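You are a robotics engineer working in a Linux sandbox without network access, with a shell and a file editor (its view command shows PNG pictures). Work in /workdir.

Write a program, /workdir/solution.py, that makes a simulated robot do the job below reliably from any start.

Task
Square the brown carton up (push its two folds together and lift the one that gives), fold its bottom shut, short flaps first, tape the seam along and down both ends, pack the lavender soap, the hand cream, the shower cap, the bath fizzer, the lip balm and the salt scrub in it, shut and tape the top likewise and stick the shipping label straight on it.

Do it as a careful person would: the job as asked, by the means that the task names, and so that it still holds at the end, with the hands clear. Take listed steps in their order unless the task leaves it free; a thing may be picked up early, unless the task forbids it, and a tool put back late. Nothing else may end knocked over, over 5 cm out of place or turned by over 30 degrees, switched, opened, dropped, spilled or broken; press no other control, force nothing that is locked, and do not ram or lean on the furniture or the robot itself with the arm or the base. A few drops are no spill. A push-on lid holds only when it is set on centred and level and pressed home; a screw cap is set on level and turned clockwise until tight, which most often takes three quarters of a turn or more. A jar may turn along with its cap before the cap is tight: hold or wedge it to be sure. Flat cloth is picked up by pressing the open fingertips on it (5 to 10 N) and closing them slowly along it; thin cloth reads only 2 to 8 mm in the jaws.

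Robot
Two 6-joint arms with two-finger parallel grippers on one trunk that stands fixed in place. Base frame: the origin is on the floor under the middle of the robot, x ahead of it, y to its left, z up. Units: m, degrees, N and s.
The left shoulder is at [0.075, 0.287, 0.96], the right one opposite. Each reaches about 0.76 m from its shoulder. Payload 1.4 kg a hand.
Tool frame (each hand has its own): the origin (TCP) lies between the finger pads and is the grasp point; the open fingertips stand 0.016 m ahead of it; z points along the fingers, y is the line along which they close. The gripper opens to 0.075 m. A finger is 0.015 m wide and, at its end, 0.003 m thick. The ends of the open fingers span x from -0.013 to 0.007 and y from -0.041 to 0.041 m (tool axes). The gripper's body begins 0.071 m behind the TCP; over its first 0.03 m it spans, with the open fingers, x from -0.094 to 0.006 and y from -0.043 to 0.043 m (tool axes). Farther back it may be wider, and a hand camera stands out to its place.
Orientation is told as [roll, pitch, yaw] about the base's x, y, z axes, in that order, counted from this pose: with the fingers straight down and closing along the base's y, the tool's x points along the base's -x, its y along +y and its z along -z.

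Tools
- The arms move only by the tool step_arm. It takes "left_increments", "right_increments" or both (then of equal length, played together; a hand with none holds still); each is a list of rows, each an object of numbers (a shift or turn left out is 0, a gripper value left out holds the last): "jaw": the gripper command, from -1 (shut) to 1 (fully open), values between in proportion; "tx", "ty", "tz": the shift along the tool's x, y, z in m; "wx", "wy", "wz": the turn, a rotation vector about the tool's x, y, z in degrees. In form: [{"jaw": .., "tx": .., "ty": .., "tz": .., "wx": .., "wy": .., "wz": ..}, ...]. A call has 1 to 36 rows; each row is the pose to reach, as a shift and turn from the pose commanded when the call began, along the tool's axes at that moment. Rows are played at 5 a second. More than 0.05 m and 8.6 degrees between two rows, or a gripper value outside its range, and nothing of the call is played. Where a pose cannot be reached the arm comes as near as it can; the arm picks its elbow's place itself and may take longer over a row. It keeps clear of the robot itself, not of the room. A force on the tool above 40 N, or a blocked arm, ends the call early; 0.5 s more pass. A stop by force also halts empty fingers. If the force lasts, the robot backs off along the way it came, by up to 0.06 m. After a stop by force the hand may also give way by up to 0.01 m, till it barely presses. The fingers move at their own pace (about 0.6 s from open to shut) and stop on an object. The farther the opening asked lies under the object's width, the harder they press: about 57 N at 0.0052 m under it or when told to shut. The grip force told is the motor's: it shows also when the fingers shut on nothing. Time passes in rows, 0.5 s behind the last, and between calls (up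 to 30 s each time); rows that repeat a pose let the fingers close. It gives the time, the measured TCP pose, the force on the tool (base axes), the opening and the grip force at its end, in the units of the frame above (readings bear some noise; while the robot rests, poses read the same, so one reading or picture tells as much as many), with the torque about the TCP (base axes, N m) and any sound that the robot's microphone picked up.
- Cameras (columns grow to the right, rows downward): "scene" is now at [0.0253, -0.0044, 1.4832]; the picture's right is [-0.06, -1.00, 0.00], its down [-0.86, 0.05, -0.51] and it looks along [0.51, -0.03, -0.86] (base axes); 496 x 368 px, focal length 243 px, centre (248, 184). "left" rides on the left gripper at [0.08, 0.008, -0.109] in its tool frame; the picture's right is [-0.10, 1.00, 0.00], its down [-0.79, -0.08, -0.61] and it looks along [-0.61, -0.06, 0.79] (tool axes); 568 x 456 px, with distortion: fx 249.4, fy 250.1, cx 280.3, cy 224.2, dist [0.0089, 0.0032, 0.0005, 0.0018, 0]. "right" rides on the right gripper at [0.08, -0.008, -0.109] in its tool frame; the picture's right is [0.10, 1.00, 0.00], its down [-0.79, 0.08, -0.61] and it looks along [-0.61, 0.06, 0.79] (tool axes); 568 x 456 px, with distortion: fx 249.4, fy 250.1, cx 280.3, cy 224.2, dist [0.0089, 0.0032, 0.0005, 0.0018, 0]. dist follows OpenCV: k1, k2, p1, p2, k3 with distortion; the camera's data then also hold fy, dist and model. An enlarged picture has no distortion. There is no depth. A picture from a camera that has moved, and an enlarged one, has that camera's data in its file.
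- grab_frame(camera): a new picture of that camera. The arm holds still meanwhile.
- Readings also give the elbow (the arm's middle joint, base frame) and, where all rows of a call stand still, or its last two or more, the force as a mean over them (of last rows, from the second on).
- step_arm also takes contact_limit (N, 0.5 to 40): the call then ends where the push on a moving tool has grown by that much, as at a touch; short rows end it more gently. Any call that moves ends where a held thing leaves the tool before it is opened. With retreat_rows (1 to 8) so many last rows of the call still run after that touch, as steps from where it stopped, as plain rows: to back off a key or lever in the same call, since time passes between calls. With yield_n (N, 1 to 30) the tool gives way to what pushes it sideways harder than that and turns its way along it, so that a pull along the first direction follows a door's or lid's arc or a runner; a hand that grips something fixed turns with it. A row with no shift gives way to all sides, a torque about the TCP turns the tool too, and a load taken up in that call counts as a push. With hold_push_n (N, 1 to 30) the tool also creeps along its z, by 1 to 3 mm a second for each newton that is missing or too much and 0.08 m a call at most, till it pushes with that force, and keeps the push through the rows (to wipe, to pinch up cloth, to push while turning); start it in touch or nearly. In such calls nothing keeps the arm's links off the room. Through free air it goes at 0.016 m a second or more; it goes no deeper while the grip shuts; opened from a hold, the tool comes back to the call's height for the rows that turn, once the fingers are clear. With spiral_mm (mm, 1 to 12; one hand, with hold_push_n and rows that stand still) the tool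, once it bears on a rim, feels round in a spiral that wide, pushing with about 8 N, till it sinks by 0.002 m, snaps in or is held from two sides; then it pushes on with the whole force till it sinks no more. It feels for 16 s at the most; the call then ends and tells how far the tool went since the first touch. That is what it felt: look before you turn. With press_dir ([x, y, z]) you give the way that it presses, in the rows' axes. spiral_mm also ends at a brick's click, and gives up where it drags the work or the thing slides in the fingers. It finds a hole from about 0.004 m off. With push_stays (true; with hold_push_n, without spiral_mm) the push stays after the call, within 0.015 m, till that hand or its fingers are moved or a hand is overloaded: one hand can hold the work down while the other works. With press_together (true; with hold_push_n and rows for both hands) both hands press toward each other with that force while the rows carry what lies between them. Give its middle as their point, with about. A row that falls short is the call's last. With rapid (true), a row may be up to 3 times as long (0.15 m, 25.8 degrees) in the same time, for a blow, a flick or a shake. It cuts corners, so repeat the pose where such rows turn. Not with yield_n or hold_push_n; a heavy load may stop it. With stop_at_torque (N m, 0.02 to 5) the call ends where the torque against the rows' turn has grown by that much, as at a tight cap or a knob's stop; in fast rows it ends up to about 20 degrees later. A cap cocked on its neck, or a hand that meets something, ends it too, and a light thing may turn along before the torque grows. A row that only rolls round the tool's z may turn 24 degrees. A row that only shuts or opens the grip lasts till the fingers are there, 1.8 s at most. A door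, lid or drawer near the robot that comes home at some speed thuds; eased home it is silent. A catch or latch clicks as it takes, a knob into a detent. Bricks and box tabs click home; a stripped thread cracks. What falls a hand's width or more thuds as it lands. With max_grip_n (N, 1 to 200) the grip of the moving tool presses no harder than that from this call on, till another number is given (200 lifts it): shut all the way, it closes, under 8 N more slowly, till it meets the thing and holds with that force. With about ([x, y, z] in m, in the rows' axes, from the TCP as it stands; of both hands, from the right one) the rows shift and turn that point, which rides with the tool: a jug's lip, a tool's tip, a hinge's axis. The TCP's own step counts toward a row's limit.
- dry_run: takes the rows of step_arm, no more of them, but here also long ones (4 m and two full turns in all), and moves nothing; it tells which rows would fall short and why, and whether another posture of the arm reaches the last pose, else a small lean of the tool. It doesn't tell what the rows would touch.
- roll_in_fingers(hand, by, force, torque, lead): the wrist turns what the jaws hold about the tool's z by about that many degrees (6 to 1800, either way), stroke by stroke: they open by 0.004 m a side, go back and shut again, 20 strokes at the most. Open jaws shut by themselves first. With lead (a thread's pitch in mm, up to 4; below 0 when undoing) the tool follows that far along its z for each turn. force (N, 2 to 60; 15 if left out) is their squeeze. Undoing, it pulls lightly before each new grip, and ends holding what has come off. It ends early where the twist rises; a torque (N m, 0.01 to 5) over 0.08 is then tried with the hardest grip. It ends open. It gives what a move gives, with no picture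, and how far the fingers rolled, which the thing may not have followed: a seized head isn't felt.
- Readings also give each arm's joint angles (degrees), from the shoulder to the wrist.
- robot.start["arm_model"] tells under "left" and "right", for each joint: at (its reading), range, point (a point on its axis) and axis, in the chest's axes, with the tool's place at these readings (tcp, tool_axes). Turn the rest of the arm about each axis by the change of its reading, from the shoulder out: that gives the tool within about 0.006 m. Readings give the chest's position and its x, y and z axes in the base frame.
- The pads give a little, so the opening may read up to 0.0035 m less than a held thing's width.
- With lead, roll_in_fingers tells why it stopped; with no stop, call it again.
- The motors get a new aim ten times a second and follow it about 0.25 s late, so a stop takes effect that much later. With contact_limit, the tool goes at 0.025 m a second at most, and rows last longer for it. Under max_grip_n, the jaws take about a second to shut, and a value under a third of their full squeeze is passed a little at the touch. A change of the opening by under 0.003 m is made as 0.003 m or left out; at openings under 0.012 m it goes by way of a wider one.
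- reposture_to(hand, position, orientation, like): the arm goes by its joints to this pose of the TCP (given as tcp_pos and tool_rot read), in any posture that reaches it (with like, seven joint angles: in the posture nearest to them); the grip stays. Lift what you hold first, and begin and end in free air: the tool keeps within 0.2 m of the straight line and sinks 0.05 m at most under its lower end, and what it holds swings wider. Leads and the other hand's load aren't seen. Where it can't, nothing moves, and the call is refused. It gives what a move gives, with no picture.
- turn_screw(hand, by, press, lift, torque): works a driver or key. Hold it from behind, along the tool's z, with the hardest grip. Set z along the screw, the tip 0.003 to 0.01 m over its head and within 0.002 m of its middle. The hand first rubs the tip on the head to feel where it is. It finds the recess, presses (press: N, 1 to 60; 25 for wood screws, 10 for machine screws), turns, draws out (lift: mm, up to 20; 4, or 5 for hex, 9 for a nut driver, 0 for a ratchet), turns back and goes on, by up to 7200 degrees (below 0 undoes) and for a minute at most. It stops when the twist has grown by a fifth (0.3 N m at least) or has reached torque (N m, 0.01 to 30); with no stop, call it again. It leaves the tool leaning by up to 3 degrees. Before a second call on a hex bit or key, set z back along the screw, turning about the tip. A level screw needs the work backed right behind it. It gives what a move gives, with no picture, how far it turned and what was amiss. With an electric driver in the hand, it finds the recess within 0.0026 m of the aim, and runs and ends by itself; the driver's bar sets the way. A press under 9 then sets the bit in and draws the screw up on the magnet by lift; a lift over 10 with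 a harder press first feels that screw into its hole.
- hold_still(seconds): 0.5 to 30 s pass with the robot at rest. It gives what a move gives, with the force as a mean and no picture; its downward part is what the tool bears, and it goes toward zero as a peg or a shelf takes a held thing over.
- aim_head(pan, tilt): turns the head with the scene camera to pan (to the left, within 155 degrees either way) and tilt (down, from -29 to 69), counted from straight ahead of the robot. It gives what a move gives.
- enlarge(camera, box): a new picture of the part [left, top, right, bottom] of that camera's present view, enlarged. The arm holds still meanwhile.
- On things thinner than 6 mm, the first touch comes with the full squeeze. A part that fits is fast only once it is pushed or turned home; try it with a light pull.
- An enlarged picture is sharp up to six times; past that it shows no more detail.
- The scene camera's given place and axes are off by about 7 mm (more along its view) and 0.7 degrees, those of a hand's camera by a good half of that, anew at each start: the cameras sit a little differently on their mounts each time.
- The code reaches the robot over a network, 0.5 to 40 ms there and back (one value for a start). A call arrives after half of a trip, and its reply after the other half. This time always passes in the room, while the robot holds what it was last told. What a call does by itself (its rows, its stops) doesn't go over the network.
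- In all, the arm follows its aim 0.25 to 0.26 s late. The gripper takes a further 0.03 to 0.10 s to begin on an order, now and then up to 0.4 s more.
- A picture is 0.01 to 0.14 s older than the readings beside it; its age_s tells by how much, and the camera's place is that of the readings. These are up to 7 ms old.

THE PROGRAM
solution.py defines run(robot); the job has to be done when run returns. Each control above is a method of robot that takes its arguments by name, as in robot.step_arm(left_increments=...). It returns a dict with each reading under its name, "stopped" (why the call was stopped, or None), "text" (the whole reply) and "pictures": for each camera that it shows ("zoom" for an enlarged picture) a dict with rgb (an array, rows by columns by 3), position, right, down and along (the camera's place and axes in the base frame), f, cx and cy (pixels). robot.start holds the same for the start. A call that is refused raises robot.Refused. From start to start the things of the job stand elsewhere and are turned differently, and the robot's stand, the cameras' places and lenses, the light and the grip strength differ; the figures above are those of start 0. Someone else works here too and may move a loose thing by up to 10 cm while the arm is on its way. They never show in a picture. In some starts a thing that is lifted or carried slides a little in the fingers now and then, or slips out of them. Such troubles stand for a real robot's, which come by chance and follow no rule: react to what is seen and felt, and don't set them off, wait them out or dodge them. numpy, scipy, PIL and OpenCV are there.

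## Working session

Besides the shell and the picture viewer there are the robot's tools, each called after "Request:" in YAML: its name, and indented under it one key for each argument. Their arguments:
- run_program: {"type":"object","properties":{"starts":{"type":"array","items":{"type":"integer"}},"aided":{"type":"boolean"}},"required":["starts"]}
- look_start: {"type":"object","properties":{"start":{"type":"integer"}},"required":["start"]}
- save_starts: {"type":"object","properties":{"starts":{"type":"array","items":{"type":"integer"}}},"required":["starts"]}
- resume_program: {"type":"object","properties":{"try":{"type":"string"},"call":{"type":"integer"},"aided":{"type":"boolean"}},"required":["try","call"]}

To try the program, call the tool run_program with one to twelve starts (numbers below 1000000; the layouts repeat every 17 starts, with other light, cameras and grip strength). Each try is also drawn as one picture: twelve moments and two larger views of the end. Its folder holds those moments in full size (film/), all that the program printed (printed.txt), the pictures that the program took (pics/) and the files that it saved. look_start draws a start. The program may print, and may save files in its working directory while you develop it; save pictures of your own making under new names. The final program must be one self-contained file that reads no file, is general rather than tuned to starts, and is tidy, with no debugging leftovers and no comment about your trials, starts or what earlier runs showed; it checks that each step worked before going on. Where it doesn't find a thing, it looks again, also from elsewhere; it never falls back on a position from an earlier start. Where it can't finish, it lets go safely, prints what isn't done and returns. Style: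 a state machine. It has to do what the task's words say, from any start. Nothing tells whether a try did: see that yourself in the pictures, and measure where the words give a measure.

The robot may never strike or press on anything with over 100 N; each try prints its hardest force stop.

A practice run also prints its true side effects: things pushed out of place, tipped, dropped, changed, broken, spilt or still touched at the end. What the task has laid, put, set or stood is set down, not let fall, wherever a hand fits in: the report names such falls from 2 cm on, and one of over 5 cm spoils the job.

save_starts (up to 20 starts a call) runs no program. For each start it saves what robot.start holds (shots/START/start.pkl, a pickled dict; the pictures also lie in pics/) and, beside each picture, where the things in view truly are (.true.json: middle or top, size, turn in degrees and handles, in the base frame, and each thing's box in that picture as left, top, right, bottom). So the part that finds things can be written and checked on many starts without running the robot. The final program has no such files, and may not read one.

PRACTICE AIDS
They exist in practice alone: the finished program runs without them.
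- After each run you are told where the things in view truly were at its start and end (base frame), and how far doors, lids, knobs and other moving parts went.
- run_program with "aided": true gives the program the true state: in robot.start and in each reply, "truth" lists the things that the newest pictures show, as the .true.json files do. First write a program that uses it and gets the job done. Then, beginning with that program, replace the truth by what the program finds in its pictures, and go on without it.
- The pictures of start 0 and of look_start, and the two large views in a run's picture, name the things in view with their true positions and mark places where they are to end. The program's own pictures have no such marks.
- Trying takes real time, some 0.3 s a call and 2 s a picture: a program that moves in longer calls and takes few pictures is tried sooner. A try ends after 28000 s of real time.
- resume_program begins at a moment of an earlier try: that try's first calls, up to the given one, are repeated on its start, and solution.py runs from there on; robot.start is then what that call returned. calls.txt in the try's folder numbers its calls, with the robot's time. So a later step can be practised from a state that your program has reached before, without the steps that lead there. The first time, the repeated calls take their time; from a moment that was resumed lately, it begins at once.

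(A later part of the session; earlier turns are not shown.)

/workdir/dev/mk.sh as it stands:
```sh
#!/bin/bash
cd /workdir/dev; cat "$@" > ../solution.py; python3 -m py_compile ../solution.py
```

```bash
cd /workdir; ls; ls src dev; wc -l src/*.py; cat src/mk.sh; cat src/a_geo.py src/b_plan.py
```

```text
__pycache__
dev
last.sh
mont.py
pics
runs
shots
solution.py
src
start0
dev:
ba0.pkl
ba1003.pkl
ba11.pkl
ba28.pkl
ba5.pkl
base.py
c1.py
c2.py
c3.py
c4.py
c5.py
d1.py
d2.py
e1.py
e10.py
e11.py
e12.py
e13.py
e14.py
e15.py
e16.py
e17.py
e18.py
e19.py
e2.py
e20.py
e3.py
e4.py
e5.py
e6.py
e7.py
e8.py
e9.py
fastik.py
k1.py
k10.py
k11.py
k12.py
k13.py
k14.py
k2.py
k3.py
k4.py
k5.py
k6.py
k7.py
k8.py
k9.py
lay.pkl
lay2.pkl
layouts.pkl
lib.py
mk.sh
plan.py
resurvey.py
s1.py
s2.py
s3.py
t1.py
tools.py

src:
a_geo.py
b_plan.py
c_arms.py
d_carton.py
dev_rig.py
e_eyes.py
e_fit.py
e_shapes.py
f_flaps.py
g_tape.py
h_flip.py
i_pack.py
j_label.py
lib.py
mk.sh
x1.py
x2.py
  200 src/a_geo.py
  129 src/b_plan.py
  179 src/c_arms.py
   26 src/d_carton.py
   95 src/dev_rig.py
  239 src/e_eyes.py
  109 src/e_fit.py
   30 src/e_shapes.py
  161 src/f_flaps.py
  122 src/g_tape.py
   57 src/h_flip.py
   81 src/i_pack.py
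    7 src/j_label.py
   75 src/lib.py
    4 src/x1.py
   15 src/x2.py
 1529 total
#!/bin/bash
cd /workdir/src; cat [a-z]_*.py dev_rig.py "$@" > /workdir/solution.py; python3 -c "import ast;ast.parse(open('/workdir/solution.py').read())"
import cv2
import numpy as np
from scipy import sparse
from scipy.sparse.csgraph import connected_components
from scipy.spatial.transform import Rotation

# ---------------------------------------------------------------- geometry

X, Y, Z = np.eye(3)
TABLE = 0.74


class Trouble(Exception):
    """A step did not work."""


def V(*a):
    return np.array(a, float)


def unit(v):
    return np.asarray(v, float) / np.linalg.norm(v)


def sin(deg):
    return np.sin(np.radians(deg))


def cos(deg):
    return np.cos(np.radians(deg))


def wrap(deg, period=360):
    return (deg + period / 2) % period - period / 2


def heading(v):
    return np.degrees(np.arctan2(v[1], v[0]))


def turn(axis, deg):
    return Rotation.from_rotvec(unit(axis) * np.radians(deg)).as_matrix()


def spin(k, deg):
    """Turns about axis k by an angle or an array of angles."""
    R = np.zeros(np.shape(deg) + (3, 3))
    i, j = (k + 1) % 3, (k + 2) % 3
    R[..., k, k] = 1
    R[..., i, i] = R[..., j, j] = cos(deg)
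    R[..., j, i], R[..., i, j] = sin(deg), -sin(deg)
    return R


def axes(z, x=None, y=None):
    z = unit(z)
    x = np.cross(y, z) if x is None else x
    x = unit(x - z * np.dot(x, z))
    return np.column_stack([x, np.cross(z, x), z])


def pose(p=(0, 0, 0), R=np.eye(3)):
    T = np.eye(4)
    T[:3, :3], T[:3, 3] = R, p
    return T


def flat(x, y, yaw, z=TABLE):
    """A level frame, or an array of them."""
    x, y, yaw, z = np.broadcast_arrays(x, y, yaw, z)
    T = np.tile(np.eye(4), x.shape + (1, 1))
    T[..., :3, :3], T[..., :3, 3] = spin(2, yaw), np.stack([x, y, z], -1)
    return T


def spot_of(T):
    return V(T[0, 3], T[1, 3], heading(T[:3, 0]))


def inv(T):
    return pose(-T[:3, :3].T @ T[:3, 3], T[:3, :3].T)


def at(T, p):
    return np.asarray(p, float) @ T[:3, :3].T + T[:3, 3]


def shifted(T, d):
    return pose(T[:3, 3] + d, T[:3, :3])


def about(T, point, axis, deg):
    R = turn(axis, deg)
    return pose(point + R @ (T[:3, 3] - point), R @ T[:3, :3])


def rotvec(R):
    return Rotation.from_matrix(R).as_rotvec()


def gap(A, B):
    """Distance and angle between two poses."""
    return V(np.linalg.norm(A[:3, 3] - B[:3, 3]), np.degrees(np.linalg.norm(rotvec(A[:3, :3].T @ B[:3, :3]))))


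def blend(A, B, s):
    R = Rotation.from_rotvec(rotvec(A[:3, :3].T @ B[:3, :3]) * s).as_matrix()
    return pose(A[:3, 3] + s * (B[:3, 3] - A[:3, 3]), A[:3, :3] @ R)


def block(T, lo, hi):
    """A box given by two corners in the frame T."""
    return inv(T @ pose((V(*lo) + V(*hi)) / 2)), np.abs(V(*hi) - V(*lo)) / 2


# -------------------------------------------------------------- kinematics

HANDS = ('left', 'right')
SIDE = {'left': 1.0, 'right': -1.0}
OTHER = {'left': 'right', 'right': 'left'}
DOWN = np.diag([-1.0, 1, -1])
FLANGE = np.array([[0.0, 0, 1], [0, 1, 0], [-1, 0, 0]])
TOOL = V(0.044, 0, 0.1663)
TIP = V(0, 0, 0.016)
LIMITS = np.array([[-148, 173], [-88, 118], [2, 175], [-88, 88], [2, 178], [-118, 118.0]])
SHOULDER = {h: V(0.06, 0.3 * s, 0.96) for h, s in SIDE.items()}
SHIFT = {h: np.zeros(3) for h in HANDS}            # how far each arm's foot truly lies from that
ZERO = {h: np.zeros(6) for h in HANDS}             # and each joint from its reading; both are measured at the start
SERVO = np.radians(V(350, 330, 330, 17, 17, 10))   # N m per degree between a joint and its command
FLEX = V(0, 0.04, 0.04, 0.45, 0.85, 0.8)           # degrees per N m that the motors do not read


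def rpy(angles):
    return Rotation.from_euler('xyz', angles, degrees=True).as_matrix() @ DOWN


def tip(p, R, side=0.0):
    """The tool pose that has its fingertips, or the one at tool y = side, at p."""
    return pose(np.asarray(p, float) - R @ (TIP + Y * side), R)


def tip_of(T, side=0.0):
    return at(T, TIP + Y * side)


def links(h, Q):
    """For postures Q: the places of the joints from the shoulder out, and the axes of the link behind each."""
    s = SIDE[h]
    R1 = spin(2, -s * Q[..., 0])
    R2 = R1 @ spin(1, Q[..., 1])
    R3 = R2 @ spin(1, Q[..., 2] - 90)
    R4 = R3 @ spin(1, Q[..., 3])
    R5 = R4 @ spin(2, s * (Q[..., 4] - 90)) @ spin(0, -s * Q[..., 5]) @ FLANGE
    shoulder = SHOULDER[h] + SHIFT[h] + R1 @ V(0.02, 0, 0)
    elbow = shoulder + R2 @ V(0, 0, 0.264)
    wrist = elbow + R3 @ V(0.245, 0, 0.06)
    return (shoulder, elbow, wrist, wrist + R4 @ V(0.074, 0, 0)), (R2, R3, R4, R5)


def fk(h, q):
    p, R = links(h, q)
    return pose(p[3] + R[3] @ TOOL, R[3])


def ik(h, T):
    """The postures for tool poses, and the room that each leaves to the nearest limit (about in degrees)."""
    s, R = SIDE[h], T[..., :3, :3]
    w = T[..., :3, 3] - R @ TOOL - SHOULDER[h] - SHIFT[h]
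    swing = np.degrees(np.arctan2(w[..., 1], w[..., 0]))
    M = spin(2, -swing) @ R @ FLANGE.T
    yaw = np.degrees(np.arcsin(np.clip(M[..., 1, 0], -1, 1)))
    pitch = np.degrees(np.arctan2(-M[..., 2, 0], M[..., 0, 0]))
    roll = np.degrees(np.arctan2(-M[..., 1, 2], M[..., 1, 1]))
    out, up = np.hypot(w[..., 0], w[..., 1]) - 0.02 - 0.074 * cos(pitch), w[..., 2] + 0.074 * sin(pitch)
    d, a, b = np.hypot(out, up), 0.264, np.hypot(0.245, 0.06)
    q2 = np.degrees(np.arctan2(out, up) - np.arccos(np.clip((a * a + d * d - b * b) / (2 * a * d), -1, 1)))
    q3 = 180 + np.degrees(np.arctan2(0.06, 0.245) - np.arccos(np.clip((a * a + b * b - d * d) / (2 * a * b), -1, 1)))
    Q = np.stack([-s * swing, q2, q3, wrap(pitch - q2 - q3 + 90), 90 + s * yaw, -s * roll], -1)
    stretch, axis = a + b - d, np.hypot(w[..., 0], w[..., 1]) - 0.06
    turning = np.minimum(Q - ZERO[h] - LIMITS[:, 0], LIMITS[:, 1] + ZERO[h] - Q).min(-1)
    return Q, np.minimum(turning, 333 * np.minimum(stretch, axis))


def jacobian(h, q, point):
    """The motion of a point on the tool, and the tool's turn, for a radian of each joint."""
    s = SIDE[h]
    p, R = links(h, q)
    axis = np.array([-s * Z, R[0][:, 1], R[0][:, 1], R[0][:, 1], s * R[2][:, 2], -s * R[3][:, 2]])
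    origin = np.array([SHOULDER[h] + SHIFT[h], *p, p[3]])
    return np.r_[np.cross(axis, point - origin).T, axis.T]


def weight(h, q):
    """The torques of the arm's own weight on its joints."""
    (shoulder, elbow, wrist, flange), R = links(h, q)
    parts = [(1.0, (shoulder + elbow) / 2, 2), (0.9, (elbow + wrist) / 2, 3), (0.4, wrist, 3), (0.4, flange, 4),
             (0.8, flange + R[3] @ (TOOL + V(-0.032, 0, -0.092)), 6)]
    return sum(-9.81 * mass * jacobian(h, q, p)[2] * (np.arange(6) < n) for mass, p, n in parts)


# ---------------------------------------------------------------- planning

FIXED = [block(pose(), (-0.08, -0.425, 0.85), (0.157, 0.425, 0.895)), block(pose(), (-0.075, -0.035, 0.89), (0, 0.035, 1.6)),
         block(pose(), (-0.08, -0.07, 1.4), (0.08, 0.07, 1.6)), block(pose(), (0.1, -1, 0.6), (1.2, 1, TABLE))]
POSTURES = np.array([turn(spin(2, way) @ X, lean) @ spin(2, roll) @ DOWN for lean in range(0, 71, 10)
                     for way in np.linspace(0, 360, max(1, int(36 * sin(lean))), endpoint=False) for roll in range(0, 360, 15)])


def hand_balls(width, tips=True):
    """Balls (x, y, z, radius in the tool frame) that stand for a gripper, with or without its fingertips."""
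    finger = ((0.0145, -0.008, 0.0015), (0.003, -0.014, 0.003), (-0.01, -0.022, 0.0045), (-0.03, -0.048, 0.0075),
              (-0.045, -0.074, 0.01), (-0.06, -0.1, 0.012))
    out = [(x, s * (width / 2 + r), z, r) for s in (-1, 1) for z, back, r in finger[0 if tips else 2:]
           for x in np.linspace(back + r, 0.006 - r, 2 + int(-back / 0.03))]
    out += [(x, y, -0.081, 0.011) for x in np.linspace(-0.084, -0.004, 4) for y in (-0.033, 0, 0.033)]
    out += [(-0.044, 0, z, 0.036) for z in (-0.115, -0.14)]
    return np.array(out + [(0.088, 0, -0.12, 0.02)] + [(x, 0, -0.13, 0.01) for x in (0.005, 0.03, 0.055)])


def balls(h, Q, hand):
    """Centres (postures x balls x 3) and radii of the balls that stand for an arm."""
    (shoulder, elbow, wrist, flange), R = links(h, np.atleast_2d(Q))
    root = elbow + R[1] @ V(0.05, 0, 0.06)
    arm = [shoulder + (elbow - shoulder) * k for k in (0.5, 0.75, 1)] + [root + (wrist - root) * k for k in np.linspace(0, 1, 6)]
    arm += [flange + R[2] @ (Z * z) for z in (0, 0.04, 0.07)]
    tool = flange[:, None] + (hand[:, :3] + TOOL) @ R[3].transpose(0, 2, 1)
    return np.concatenate([np.stack(arm, 1), tool], 1), np.r_[0.05, 0.05, 0.06, [0.04] * 5, 0.047, [0.04] * 3, hand[:, 3]]


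def arm_at(h, T, width=0.0):
    P, r = balls(h, ik(h, T)[0], hand_balls(width))
    return P[0], r


def clearance(P, r, blocks, other=None):
    """The least distance of each posture's balls from the boxes and from the balls of the other arm."""
    best = np.full(len(P), 9.0)
    for Ti, half in blocks:
        d = np.abs(at(Ti, P)) - half
        best = np.minimum(best, (np.linalg.norm(np.maximum(d, 0), axis=-1) + np.minimum(d.max(-1), 0) - r).min(1))
    if other is not None:
        O, radius = other
        d = np.sqrt(np.maximum((P * P).sum(-1)[..., None] + (O * O).sum(-1) - 2 * P @ O.T, 0))
        best = np.minimum(best, (d - r[:, None] - radius).min((1, 2)))
    return best


def route(h, start, goal, hand, blocks, other, margin=0.025):
    """Postures from start to goal that keep the margin, or as much of it as the two ends allow."""
    scale, rng = V(1.5, 1.5, 1.2, 0.7, 0.6, 0.4), np.random.default_rng(0)

    def free(Q):
        return clearance(*balls(h, Q, hand), blocks, other)

    def clear(a, b):
        Q = a + (b - a) * np.linspace(0, 1, 2 + int(np.abs((b - a) * scale).max() / 3))[:, None]
        near_ends = [c + 0.0005 * np.linalg.norm((Q - q) * scale, axis=1) for c, q in zip(ends, (start, goal))]
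        return np.all(free(Q) >= np.minimum(margin, np.minimum(*near_ends)))

    ends = np.minimum(free([start, goal]) - 0.002, margin)
    if clear(start, goal):
        return [start, goal]
    trees = [[start]], [[goal]]
    for k in range(2000):
        q = start + (goal - start) * rng.uniform(-0.1, 1.1) + rng.normal(size=6) * (6 + k * 0.04) / scale
        q = np.clip(q, LIMITS[:, 0] + 6, LIMITS[:, 1] - 6)
        if free(q)[0] < margin:
            continue
        near = [min(tree, key=lambda way: np.linalg.norm((way[-1] - q) * scale) + 10 * len(way)) for tree in trees]
        linked = [clear(way[-1], q) for way in near]
        if all(linked):
            way, out, i = near[0] + [q] + near[1][::-1], [start], 0
            while i < len(way) - 1:
                i = next(j for j in range(len(way) - 1, i, -1) if j == i + 1 or clear(way[i], way[j]))
                out.append(way[i])
            return out
        for tree, way, ok in zip(trees, near, linked):
            if ok:
                tree.append(way + [q])
    raise Trouble(f'there is no free way for the {h} arm')


def trace(h, points, scenes, others=None, width=0.0, side=0.0, cost_of=None, R=POSTURES):
    """Tool poses that take a fingertip through the points with reach and clearance to spare, turning little on the way."""
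    hand, quat, stages = hand_balls(width, tips=False), Rotation.from_matrix(R).as_quat(), []
    for k, p in enumerate(points):
        T = np.tile(np.eye(4), (len(R), 1, 1))
        T[:, :3, :3], T[:, :3, 3] = R, p - R @ (TIP + Y * side)
        Q, room = ik(h, T)
        ok = np.flatnonzero(room > min(2, room.max() - 3))
        cost = 2 * np.maximum(0, 1 - room[ok] / 20) ** 2 + (0 if cost_of is None else cost_of(k, R[ok]))
        clear = clearance(*balls(h, Q[ok], hand), FIXED + list(scenes[k % len(scenes)]))
        cost += 2 * np.maximum(0, 1 - clear / 0.015) ** 2
        keep = np.argsort(cost)[:400]
        ok, cost, clear, back = ok[keep], cost[keep], clear[keep], None
        if others is not None:
            apart = clearance(*balls(h, Q[ok], hand), [], others[k % len(others)])
            cost += 3 * np.maximum(0, 1 - apart / 0.035) ** 2
            clear = np.minimum(clear, apart)  # dev
        if stages:
            move = np.degrees(2 * np.arccos(np.minimum(1, np.abs(quat[ok] @ quat[stages[-1][0]].T))))
            total = stages[-1][1] + move / 60 + 0.3 * (move / 20) ** 2
            back, cost = total.argmin(1), cost + total.min(1)
        stages.append((ok, cost, back, T[ok], room[ok], clear))
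    i, out = stages[-1][1].argmin(), []
    notes = []  # dev
    for _, _, back, T, room, clear in stages[::-1]:
        out.append(T[i])
        notes.append(f'{room[i]:.0f}/{clear[i] * 1000:.0f}')  # dev
        i = i if back is None else back[i]
    log('   trace', h, round(stages[-1][1].min(), 1), *notes[::-1])  # dev
    return out[::-1]


def choose(h, options, scenes, width=0.0, other=None, cost=0.0, hand=None):
    """Which path (options x steps x poses) has the most reach and clearance to spare; scenes holds each step's boxes."""
    Q, room = ik(h, np.asarray(options))
    room, hand = room.min(1), hand_balls(width, tips=False) if hand is None else hand
    ok = np.argsort(np.broadcast_to(cost, len(room)) - np.minimum(room, 20) / 15)[:400]
    clear, apart = np.full(len(room), -1.0), np.full(len(room), 9.0)
    steps = [balls(h, Q[ok, k], hand) for k in range(Q.shape[1])]
    clear[ok] = np.min([clearance(*b, FIXED + list(scenes[k % len(scenes)])) for k, b in enumerate(steps)], 0)
    apart[ok] = np.min([clearance(*b, [], other) for b in steps], 0)
    spare = np.array([room / 15, clear / 0.01, apart / 0.03])
    i = int((np.minimum(spare.min(0), 1) + 0.1 * np.minimum(spare, 2).sum(0) - cost).argmax())
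    log('   choose', h, i, f'room {room[i]:.0f} clear {clear[i] * 1000:.0f} apart {apart[i] * 1000:.0f}')  # dev
    return i
```

```bash
cd /workdir; cat src/c_arms.py src/d_carton.py src/dev_rig.py
```

```text
# -------------------------------------------------------------------- arms

class Load:
    """What a hand holds, in its tool frame: balls that stand for it, its mass and middle, and the point that does the work."""

    def __init__(self, balls=np.zeros((0, 4)), mass=0.0, middle=TIP, point=TIP):
        self.balls, self.mass, self.middle, self.point = balls, mass, middle, point


EMPTY = Load()


class Arms:
    """The two arms, addressed by where the tools truly are.

    The joints are soft, so each command is the aim plus a bias that is learnt from the readings
    as the arm goes, plus the lead that it takes to push with a wanted force."""

    def __init__(self, robot):
        self.robot, self.last = robot, robot.start
        self.bias = {h: np.zeros(6) for h in HANDS}
        self.push = {h: np.zeros(3) for h in HANDS}
        self.drag = {h: np.zeros(3) for h in HANDS}
        self.load = dict.fromkeys(HANDS, EMPTY)
        self.sent = {h: self.read(h) for h in HANDS}
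        self.aim = {h: self.tcp(h) for h in HANDS}

    def correct(self, h, shift, zero):
        self.sent[h] = shifted(self.sent[h], shift)
        SHIFT[h] += shift
        ZERO[h] += zero
        self.relax(h)

    def call(self, name, **args):
        reply = getattr(self.robot, name)(**args)
        if 'left_tcp_pos' in reply:
            self.last = reply
        return reply

    def read(self, h):
        return pose(self.last[h + '_tcp_pos'] + SHIFT[h], rpy(self.last[h + '_tool_rot']))

    def width(self, h):
        return self.last[h + '_width']

    def strain(self, h):
        """The torques with which the motors press toward their command."""
        return SERVO * (ik(h, self.sent[h])[0] - ik(h, self.read(h))[0])

    def joints(self, h):
        q = ik(h, self.read(h))[0]
        return q + ZERO[h] + FLEX * (weight(h, q) - self.strain(h))

    def tcp(self, h):
        return fk(h, self.joints(h))

    def force(self, h):
        """The force with which the tool pushes on its work."""
        return -np.array(self.last[h + '_force']) - 9.81 * self.load[h].mass * Z

    def body(self, h):
        P, r = balls(h, self.joints(h), np.r_[hand_balls(self.width(h)), self.load[h].balls])
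        return P[0], r

    def command(self, h, T):
        q, load = ik(h, T)[0], self.load[h]
        torque = jacobian(h, q, at(T, load.point))[:3].T @ (self.push[h] + self.drag[h]) + 9.81 * load.mass * jacobian(h, q, at(T, load.middle))[2]
        lead = torque * (1 / SERVO + FLEX)
        return fk(h, q - ZERO[h] - FLEX * weight(h, q) + self.bias[h] + lead)

    def move(self, paths, v=0.2, w=40, rest=0, width=None, **options):
        """Takes each hand through its list of poses, together; tells whether a touch ended it early."""
        paths = {h: P if isinstance(P, list) else [P] for h, P in paths.items()}
        rows = {h: [(self.sent[h], self.aim[h])] for h in paths}
        for k in range(max(map(len, paths.values()))):
            goal = {h: P[min(k, len(P) - 1)] for h, P in paths.items()}
            ends = {h: (rows[h][-1], (self.command(h, T), T)) for h, T in goal.items()}
            n = max(1, int(np.ceil(max(max(gap(a[0], b[0]) * 5 / (v, w)) for a, b in ends.values()) - 0.01)))
            for h, (a, b) in ends.items():
                rows[h] += [(blend(a[0], b[0], i / n), blend(a[1], b[1], i / n)) for i in range(1, n + 1)]
        rows = {h: R[1:] + R[-1:] * rest for h, R in rows.items()}
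        return any(self.send({h: R[k:k + 36] for h, R in rows.items()}, width or {}, options)
                   for k in range(0, max(map(len, rows.values())), 36))

    def send(self, rows, width, options):
        args, before = {}, {h: (self.sent[h], self.aim[h]) for h in rows}
        for h, R in rows.items():
            steps = [inv(self.sent[h]) @ T for T, _ in R]
            values = [map(float, (*D[:3, 3], *np.degrees(rotvec(D[:3, :3])))) for D in steps]
            jaw = {'jaw': float(np.clip(width[h] / 0.0375 - 1, -1, 1))} if h in width else {}
            args[h + '_increments'] = [dict(zip(('tx', 'ty', 'tz', 'wx', 'wy', 'wz'), row), **jaw) for row in values]
        reply = self.call('step_arm', **args, **options)
        stopped = reply['stopped'] or ''
        for h, R in rows.items():
            self.sent[h], self.aim[h] = R[-1]
            if "row's line" in stopped:
                line = [(blend(a[0], b[0], s), blend(a[1], b[1], s)) for a, b in zip([before[h]] + R, R) for s in np.linspace(0, 1, 11)]
                self.sent[h], self.aim[h] = min(line, key=lambda p: np.hypot(*(gap(p[0], self.read(h)) * (1, 0.002))))
            elif stopped or (h + ' hand out of reach' in reply['text'] and any(gap(self.sent[h], self.read(h)) > (0.005, 2))):
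                self.sent[h] = self.read(h)
                self.relax(h)
        if stopped and "row's line" not in stopped:
            raise Trouble(stopped)
        if 'would meet' in reply['text']:
            raise Trouble('an arm is in the way of the other')
        return bool(stopped)

    def error(self, h):
        return at(self.aim[h], self.load[h].point) - at(self.tcp(h), self.load[h].point)

    def learn(self, h, most, gain=0.7):
        """Adds to the bias what the tool is off its aim, or off its force along a wanted push; most (N) bounds it."""
        T, wanted = self.tcp(h), np.linalg.norm(self.push[h])
        J = jacobian(h, self.joints(h), at(T, self.load[h].point))
        error = np.r_[self.error(h), rotvec(self.aim[h][:3, :3] @ T[:3, :3].T)]
        n = self.push[h] / max(wanted, 1e-9)
        error[:3] -= n * (n @ error[:3])
        step = np.degrees(np.linalg.lstsq(J, error, rcond=0.01)[0]) + J[:3].T @ n * (wanted - n @ self.force(h)) / SERVO
        bound = (V(2, 2, 2, 0.3, 0.3, 0.2) + most * V(0.45, 0.45, 0.4, 0.24, 0.17, 0.08)) / SERVO + (wanted > 0) * V(2, 2, 2, 0, 0, 0)
        self.bias[h] = np.clip(self.bias[h] + gain * step, -bound, bound)

    def follow(self, paths, hold=(), most=12, v=0.08, w=30, **options):
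        """Like move, but pose by pose, learning the bias on the way; the hands in hold keep their place."""
        paths = {h: P if isinstance(P, list) else [P] for h, P in paths.items()}
        for k in range(max(map(len, paths.values()))):
            goal = {h: self.aim[h] for h in hold} | {h: P[min(k, len(P) - 1)] for h, P in paths.items()}
            self.move(goal, v, w, **options)
            for h in goal:
                self.learn(h, most)

    def settle(self, *hands, near=0.0012, most=6):
        for _ in range(4):
            if all(np.linalg.norm(self.error(h)) < near for h in hands):
                return
            for h in hands:
                self.learn(h, most)
            self.move({h: self.aim[h] for h in hands})

    def forget(self, h):
        self.bias[h], self.push[h], self.drag[h] = np.zeros(6), np.zeros(3), np.zeros(3)

    def relax(self, *hands):
        """Stops pushing: the tools are to stay where they are."""
        for h in hands:
            self.aim[h] = self.tcp(h)
            self.forget(h)

    def grip(self, h, width, rows=4, **options):
        self.move({h: self.aim[h]}, rest=rows - 1, width={h: width}, **options)

    def touch(self, h, way, force=3):
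        return self.move({h: shifted(self.aim[h], way)}, v=0.02, contact_limit=force)

    def travel(self, h, goal, blocks=(), width=None):
        """Takes a hand through free air to a pose, round the boxes and the other arm."""
        q, room = ik(h, goal)
        if room < 0:
            raise Trouble(f'a pose is out of reach of the {h} arm')
        hand = np.r_[hand_balls(max(self.width(h), width or 0)), self.load[h].balls]
        way = route(h, ik(h, self.aim[h])[0], q, hand, FIXED + list(blocks), self.body(OTHER[h]))
        self.swing({h: way}, width=None if width is None else {h: width})

    def swing(self, ways, **options):
        """Takes arms by their joints through lists of postures, together."""
        paths, shares = {h: [] for h in ways}, np.linspace(0, 1, 11)
        for k in range(1, min(map(len, ways.values()))):
            fine = [[fk(h, Q[k - 1] + (Q[k] - Q[k - 1]) * s) for s in shares] for h, Q in ways.items()]
            n = max(1, int(np.ceil(10 * max(max(gap(A, B) * 5 / (0.21, 38)) for F in fine for A, B in zip(F, F[1:])))))
            for h, Q in ways.items():
                paths[h] += [fk(h, Q[k - 1] + (Q[k] - Q[k - 1]) * i / n) for i in range(1, n + 1)]
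        for h in ways:
            self.forget(h)
        self.move(paths, v=0.245, w=42.5, **options)


PARK = {h: pose([0.1, 0.62 * s, 1.0], rpy([0, 0, 60 * s])) for h, s in SIDE.items()}
ASIDE = {h: pose([0.3, 0.33 * s, 1.0], DOWN) for h, s in SIDE.items()}


# ------------------------------------------------------- the carton's shape

HALF = V(0.11, 0.075)      # half the inner length and width
FLAP, CARD = 0.075, 0.0035
WALL = 0.101               # height of the long walls; the short ones end CREASE lower at the shut end
CREASE = 0.005
FLOOR, RIM = 0.0075, 0.1028     # inside the upright carton; its long creases
FAR, LEFT, NEAR, RIGHT = range(4)


def flap_frame(S, rim, which, deg):
    """A flap of the standing carton S: origin in the middle of its crease, z up the flap, x out of its outer face."""
    return S @ flat(0, 0, 90 * which, 0) @ pose([HALF[which % 2], 0, rim - CREASE * (1 - which % 2)], spin(1, -deg))


def carton_blocks(S, rim, angles, solid=False):
    out = [block(S, (-0.115, -0.08, 0), (0.115, 0.08, rim))] if solid else []
    for k, deg in enumerate(angles):
        w = HALF[1 - k % 2]
        if deg is not None:
            out.append(block(flap_frame(S, rim, k, deg), (0, -w, 0), (0.004, w, FLAP)))
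        if not solid:
            out.append(block(flap_frame(S, rim, k, 0), (0, -w, -rim), (0.004, w, 0)))
    return out


import pickle, os, time
np.set_printoptions(precision=4, suppress=True, linewidth=170)
def log(*a):
    with open('log.txt', 'a') as f: print(*a, file=f)
def each(run, name):
    with open(f'/workdir/runs/{run}/{name}.pkl', 'rb') as f:
        while True:
            try: yield pickle.load(f)
            except EOFError: return
def cam_pose(pic): return pose(pic['position'], np.column_stack([pic['right'], pic['down'], pic['along']]))
def proj(pic, p):
    d = at(inv(cam_pose(pic)), p)
    return np.stack([pic['cx'] + pic['f'] * d[..., 0] / d[..., 2], pic['cy'] + pic.get('fy', pic['f']) * d[..., 1] / d[..., 2]], -1)
ZERO11 = {'left': V(-0.14, 0.47, -0.63, 2.5, -0.18, -1.65), 'right': V(-0.12, 0.0, 0.12, 1.37, -0.19, -0.53)}
def mm(p): return (np.asarray(p) * 1000).round().astype(int)
class Dev(Arms):
    KEEP = ('zero', 'bias', 'push', 'drag', 'sent', 'aim', 'n', 'truth')
    def __init__(self, robot):
        self.n = 0; self.truth = {}; super().__init__(robot)
    def call(self, name, **kw):
        with open('states.pkl', 'ab') as f: pickle.dump({k: getattr(self, k) for k in self.KEEP}, f)
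        r = super().call(name, **kw); self.n += 1
        if 'truth' in r and r['pictures']:
            self.fresh = r['truth']
            for t in r['truth']: self.truth[t['name']] = t
            with open('truth.pkl', 'ab') as f: pickle.dump((self.n, name, r['truth']), f)
        if name == 'step_arm':
            extra = [l for l in r['text'].split('\n') if not l.startswith(('t:', 'stops so far', 'left_', 'right_', 'chest', 'head', 'left joints', 'right joints'))]
            if extra: log('   call', self.n, '|', ' / '.join(extra).replace("the force on the tool changed by as much as was asked; the commanded pose now lies on the row's line, as far along as the tool got", 'CONTACT')[:300])
        return r
    def mark(self, name, **kw):
        log('MARK', name, self.n); pickle.dump(({k: getattr(self, k) for k in self.KEEP}, kw), open(f'mark_{name}.pkl', 'wb'))
    def restore(self, run, name):
        d, kw = pickle.load(open(f'/workdir/runs/{run}/mark_{name}.pkl', 'rb')); d.pop('load', 0); self.__dict__.update(d); return kw
    def back(self, run, n): self.__dict__.update(next(d for d in each(run, 'states') if d['n'] == n))
    def old(self, run, n):
        for k, cmd, r in each(run, 'rec'):
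            if k <= n: self.sent = dict(cmd)
        for k, name, things in each(run, 'truth'):
            if k <= n: self.truth.update({t['name']: t for t in things})
        self.n = n; self.zero = ZERO11; self.aim = {h: self.tcp(h) for h in HANDS}
    def show(self, tag='', hands=HANDS, F=None):
        out = []
        for h in hands:
            T = self.tcp(h); R = np.eye(3) if F is None else F[:3, :3].T; p = at(T, self.load[h].point); p = p if F is None else at(inv(F), p)
            out.append(f"{h[0]} {mm(p)} e{mm(-R @ self.error(h))} {gap(T, self.aim[h])[1]:.0f}d F{(R @ self.force(h)).round().astype(int)} w{self.width(h) * 1000:.0f}")
        log(f'[{self.n}] {tag}', ' | '.join(out))
    def snap(self, p, times=2.5, tag=''):
        if not hasattr(self, 'pic'): self.pic = self.call('grab_frame', camera='scene')['pictures']['scene']
        u, v = proj(self.pic, p); H, W = self.pic['rgb'].shape[:2]; a, b = W / times / 2, H / times / 2
        u = np.clip(u, a, W - a); v = np.clip(v, b, H - b)
        self.call('enlarge', camera='scene', box=[int(u - a), int(v - b), int(u + a), int(v + b)]); self.tell(tag)
    def peek(self, h, tag=''):
        pic = self.call('grab_frame', camera=h)['pictures'][h]; self.tell(tag); return pic
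    def tell(self, tag=''):
        out = []
        for t in self.fresh:
            if t['name'].startswith('brown carton') and 'now' in t: out.append(f"{''.join(w[0] for w in t['name'][13:].replace(' flap','').replace('bottom','Bottom').replace('top','Top').split())}={t['now']:.0f}")
            elif t['name'] == 'brown carton': out.append(f"{mm(t['centre'])}y{t['yaw']:.0f}t{t.get('tilt','')}")
            elif 'tape' in t['name']: out.append(f"{t['name']} {mm(t['centre'])} y{t['yaw']:.0f} t{t['tilt']} z{mm(t['foot_top_z'])}")
        log('     ', tag, ' '.join(sorted(out)))
def check(h, Ts, blocks=(), width=0.0, other=None, tag=''):
    Q, room = ik(h, np.array(Ts))
    log('   check', tag, h, 'room', room.round(), 'clear', mm(clearance(*balls(h, Q, hand_balls(width, False)), FIXED[:3] + list(blocks))), 'apart', mm(clearance(*balls(h, Q, hand_balls(width)), [], other)) if other is not None else '')
def true_stand(g, th=90):
    c = g.truth['brown carton']; R = turn(Z, c['yaw'] + 180)
    return pose(V(*c['centre'][:2], TABLE) + R @ V(-0.075 * cos(th), -0.075 * sin(th) - 0.00175, 0), R)
def true_gun(g):
    t = g.truth.get('red tape gun', {'centre': [0.441, 0.409], 'yaw': 1}); return flat(*t['centre'][:2], t['yaw'], TABLE + GUN_HALF) @ pose([0.1393, -0.05, 0])
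def run(robot):
    g = Dev(robot)
    try: trial(g)
    except Trouble as e:
        log('TROUBLE', e); g.show()
S_ = [np.eye(4)]
def true_upright(g):
    t = g.truth['brown carton inside']; return flat(*t['top'][:2], wrap(t['yaw'] - 30, 180) + 30)
FEEDER11 = [block(flat(.615, .217, -9), (-.085, -.06, 0), (.08, .06, .08)), block(flat(.391, -.342, -4), (-.11, -.135, 0), (.11, .135, .04))]
G11 = flat(0.42, 0.46, -55, TABLE + GUN_HALF) @ pose(-ROLL)
PARTS = {'': (0, .0768, 0), 'back wall': (0, -.0768, 0), 'left wall': (.1118, 0, 0), 'right wall': (-.1118, 0, 0), 'front bottom flap': (0, .0375, .0523), 'back bottom flap': (0, -.0375, .0523),
         'left bottom flap': (.0725, 0, .0455), 'right bottom flap': (-.0725, 0, .0455), 'inside': (0, 0, .0445)}
def true_body(g):
    A, B = [], []
    for t in g.fresh:
        n = t['name'][13:]
        if t['name'].startswith('brown carton') and n in PARTS: A.append(PARTS[n]); B.append(t.get('centre', t.get('top')))
    A, B = np.array(A), np.array(B); R = Rotation.align_vectors(B - B.mean(0), A - A.mean(0))[0].as_matrix()
    return pose(B.mean(0) - R @ A.mean(0), R)
def in_hand(g, B):
    g.snap(B[:3, 3], 2); T = true_body(g); D = inv(B) @ T
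    log('      carton off', mm(D[:3, 3]), np.degrees(rotvec(D[:3, :3])).round(), 'tips', *[mm(at(inv(T), tip_of(g.tcp(h), s * g.width(h) / 2))) for h in HANDS for s in (-1, 1)])
def true_good(g, good):
    t = g.truth[good.name]; return flat(*t['centre'][:2], t['yaw'], t['centre'][2])
def goods_in(g, S):
    log('      in:', *[f"{t['name'].split()[-1]} {mm(at(inv(S), t['centre']))} y{wrap(t['yaw'] - heading(S[:3, 0]), 180):.0f} t{t['tilt']}" for t in g.fresh if t['name'] in [k.name for k in GOODS] and t['centre'][1] > -.12])
```

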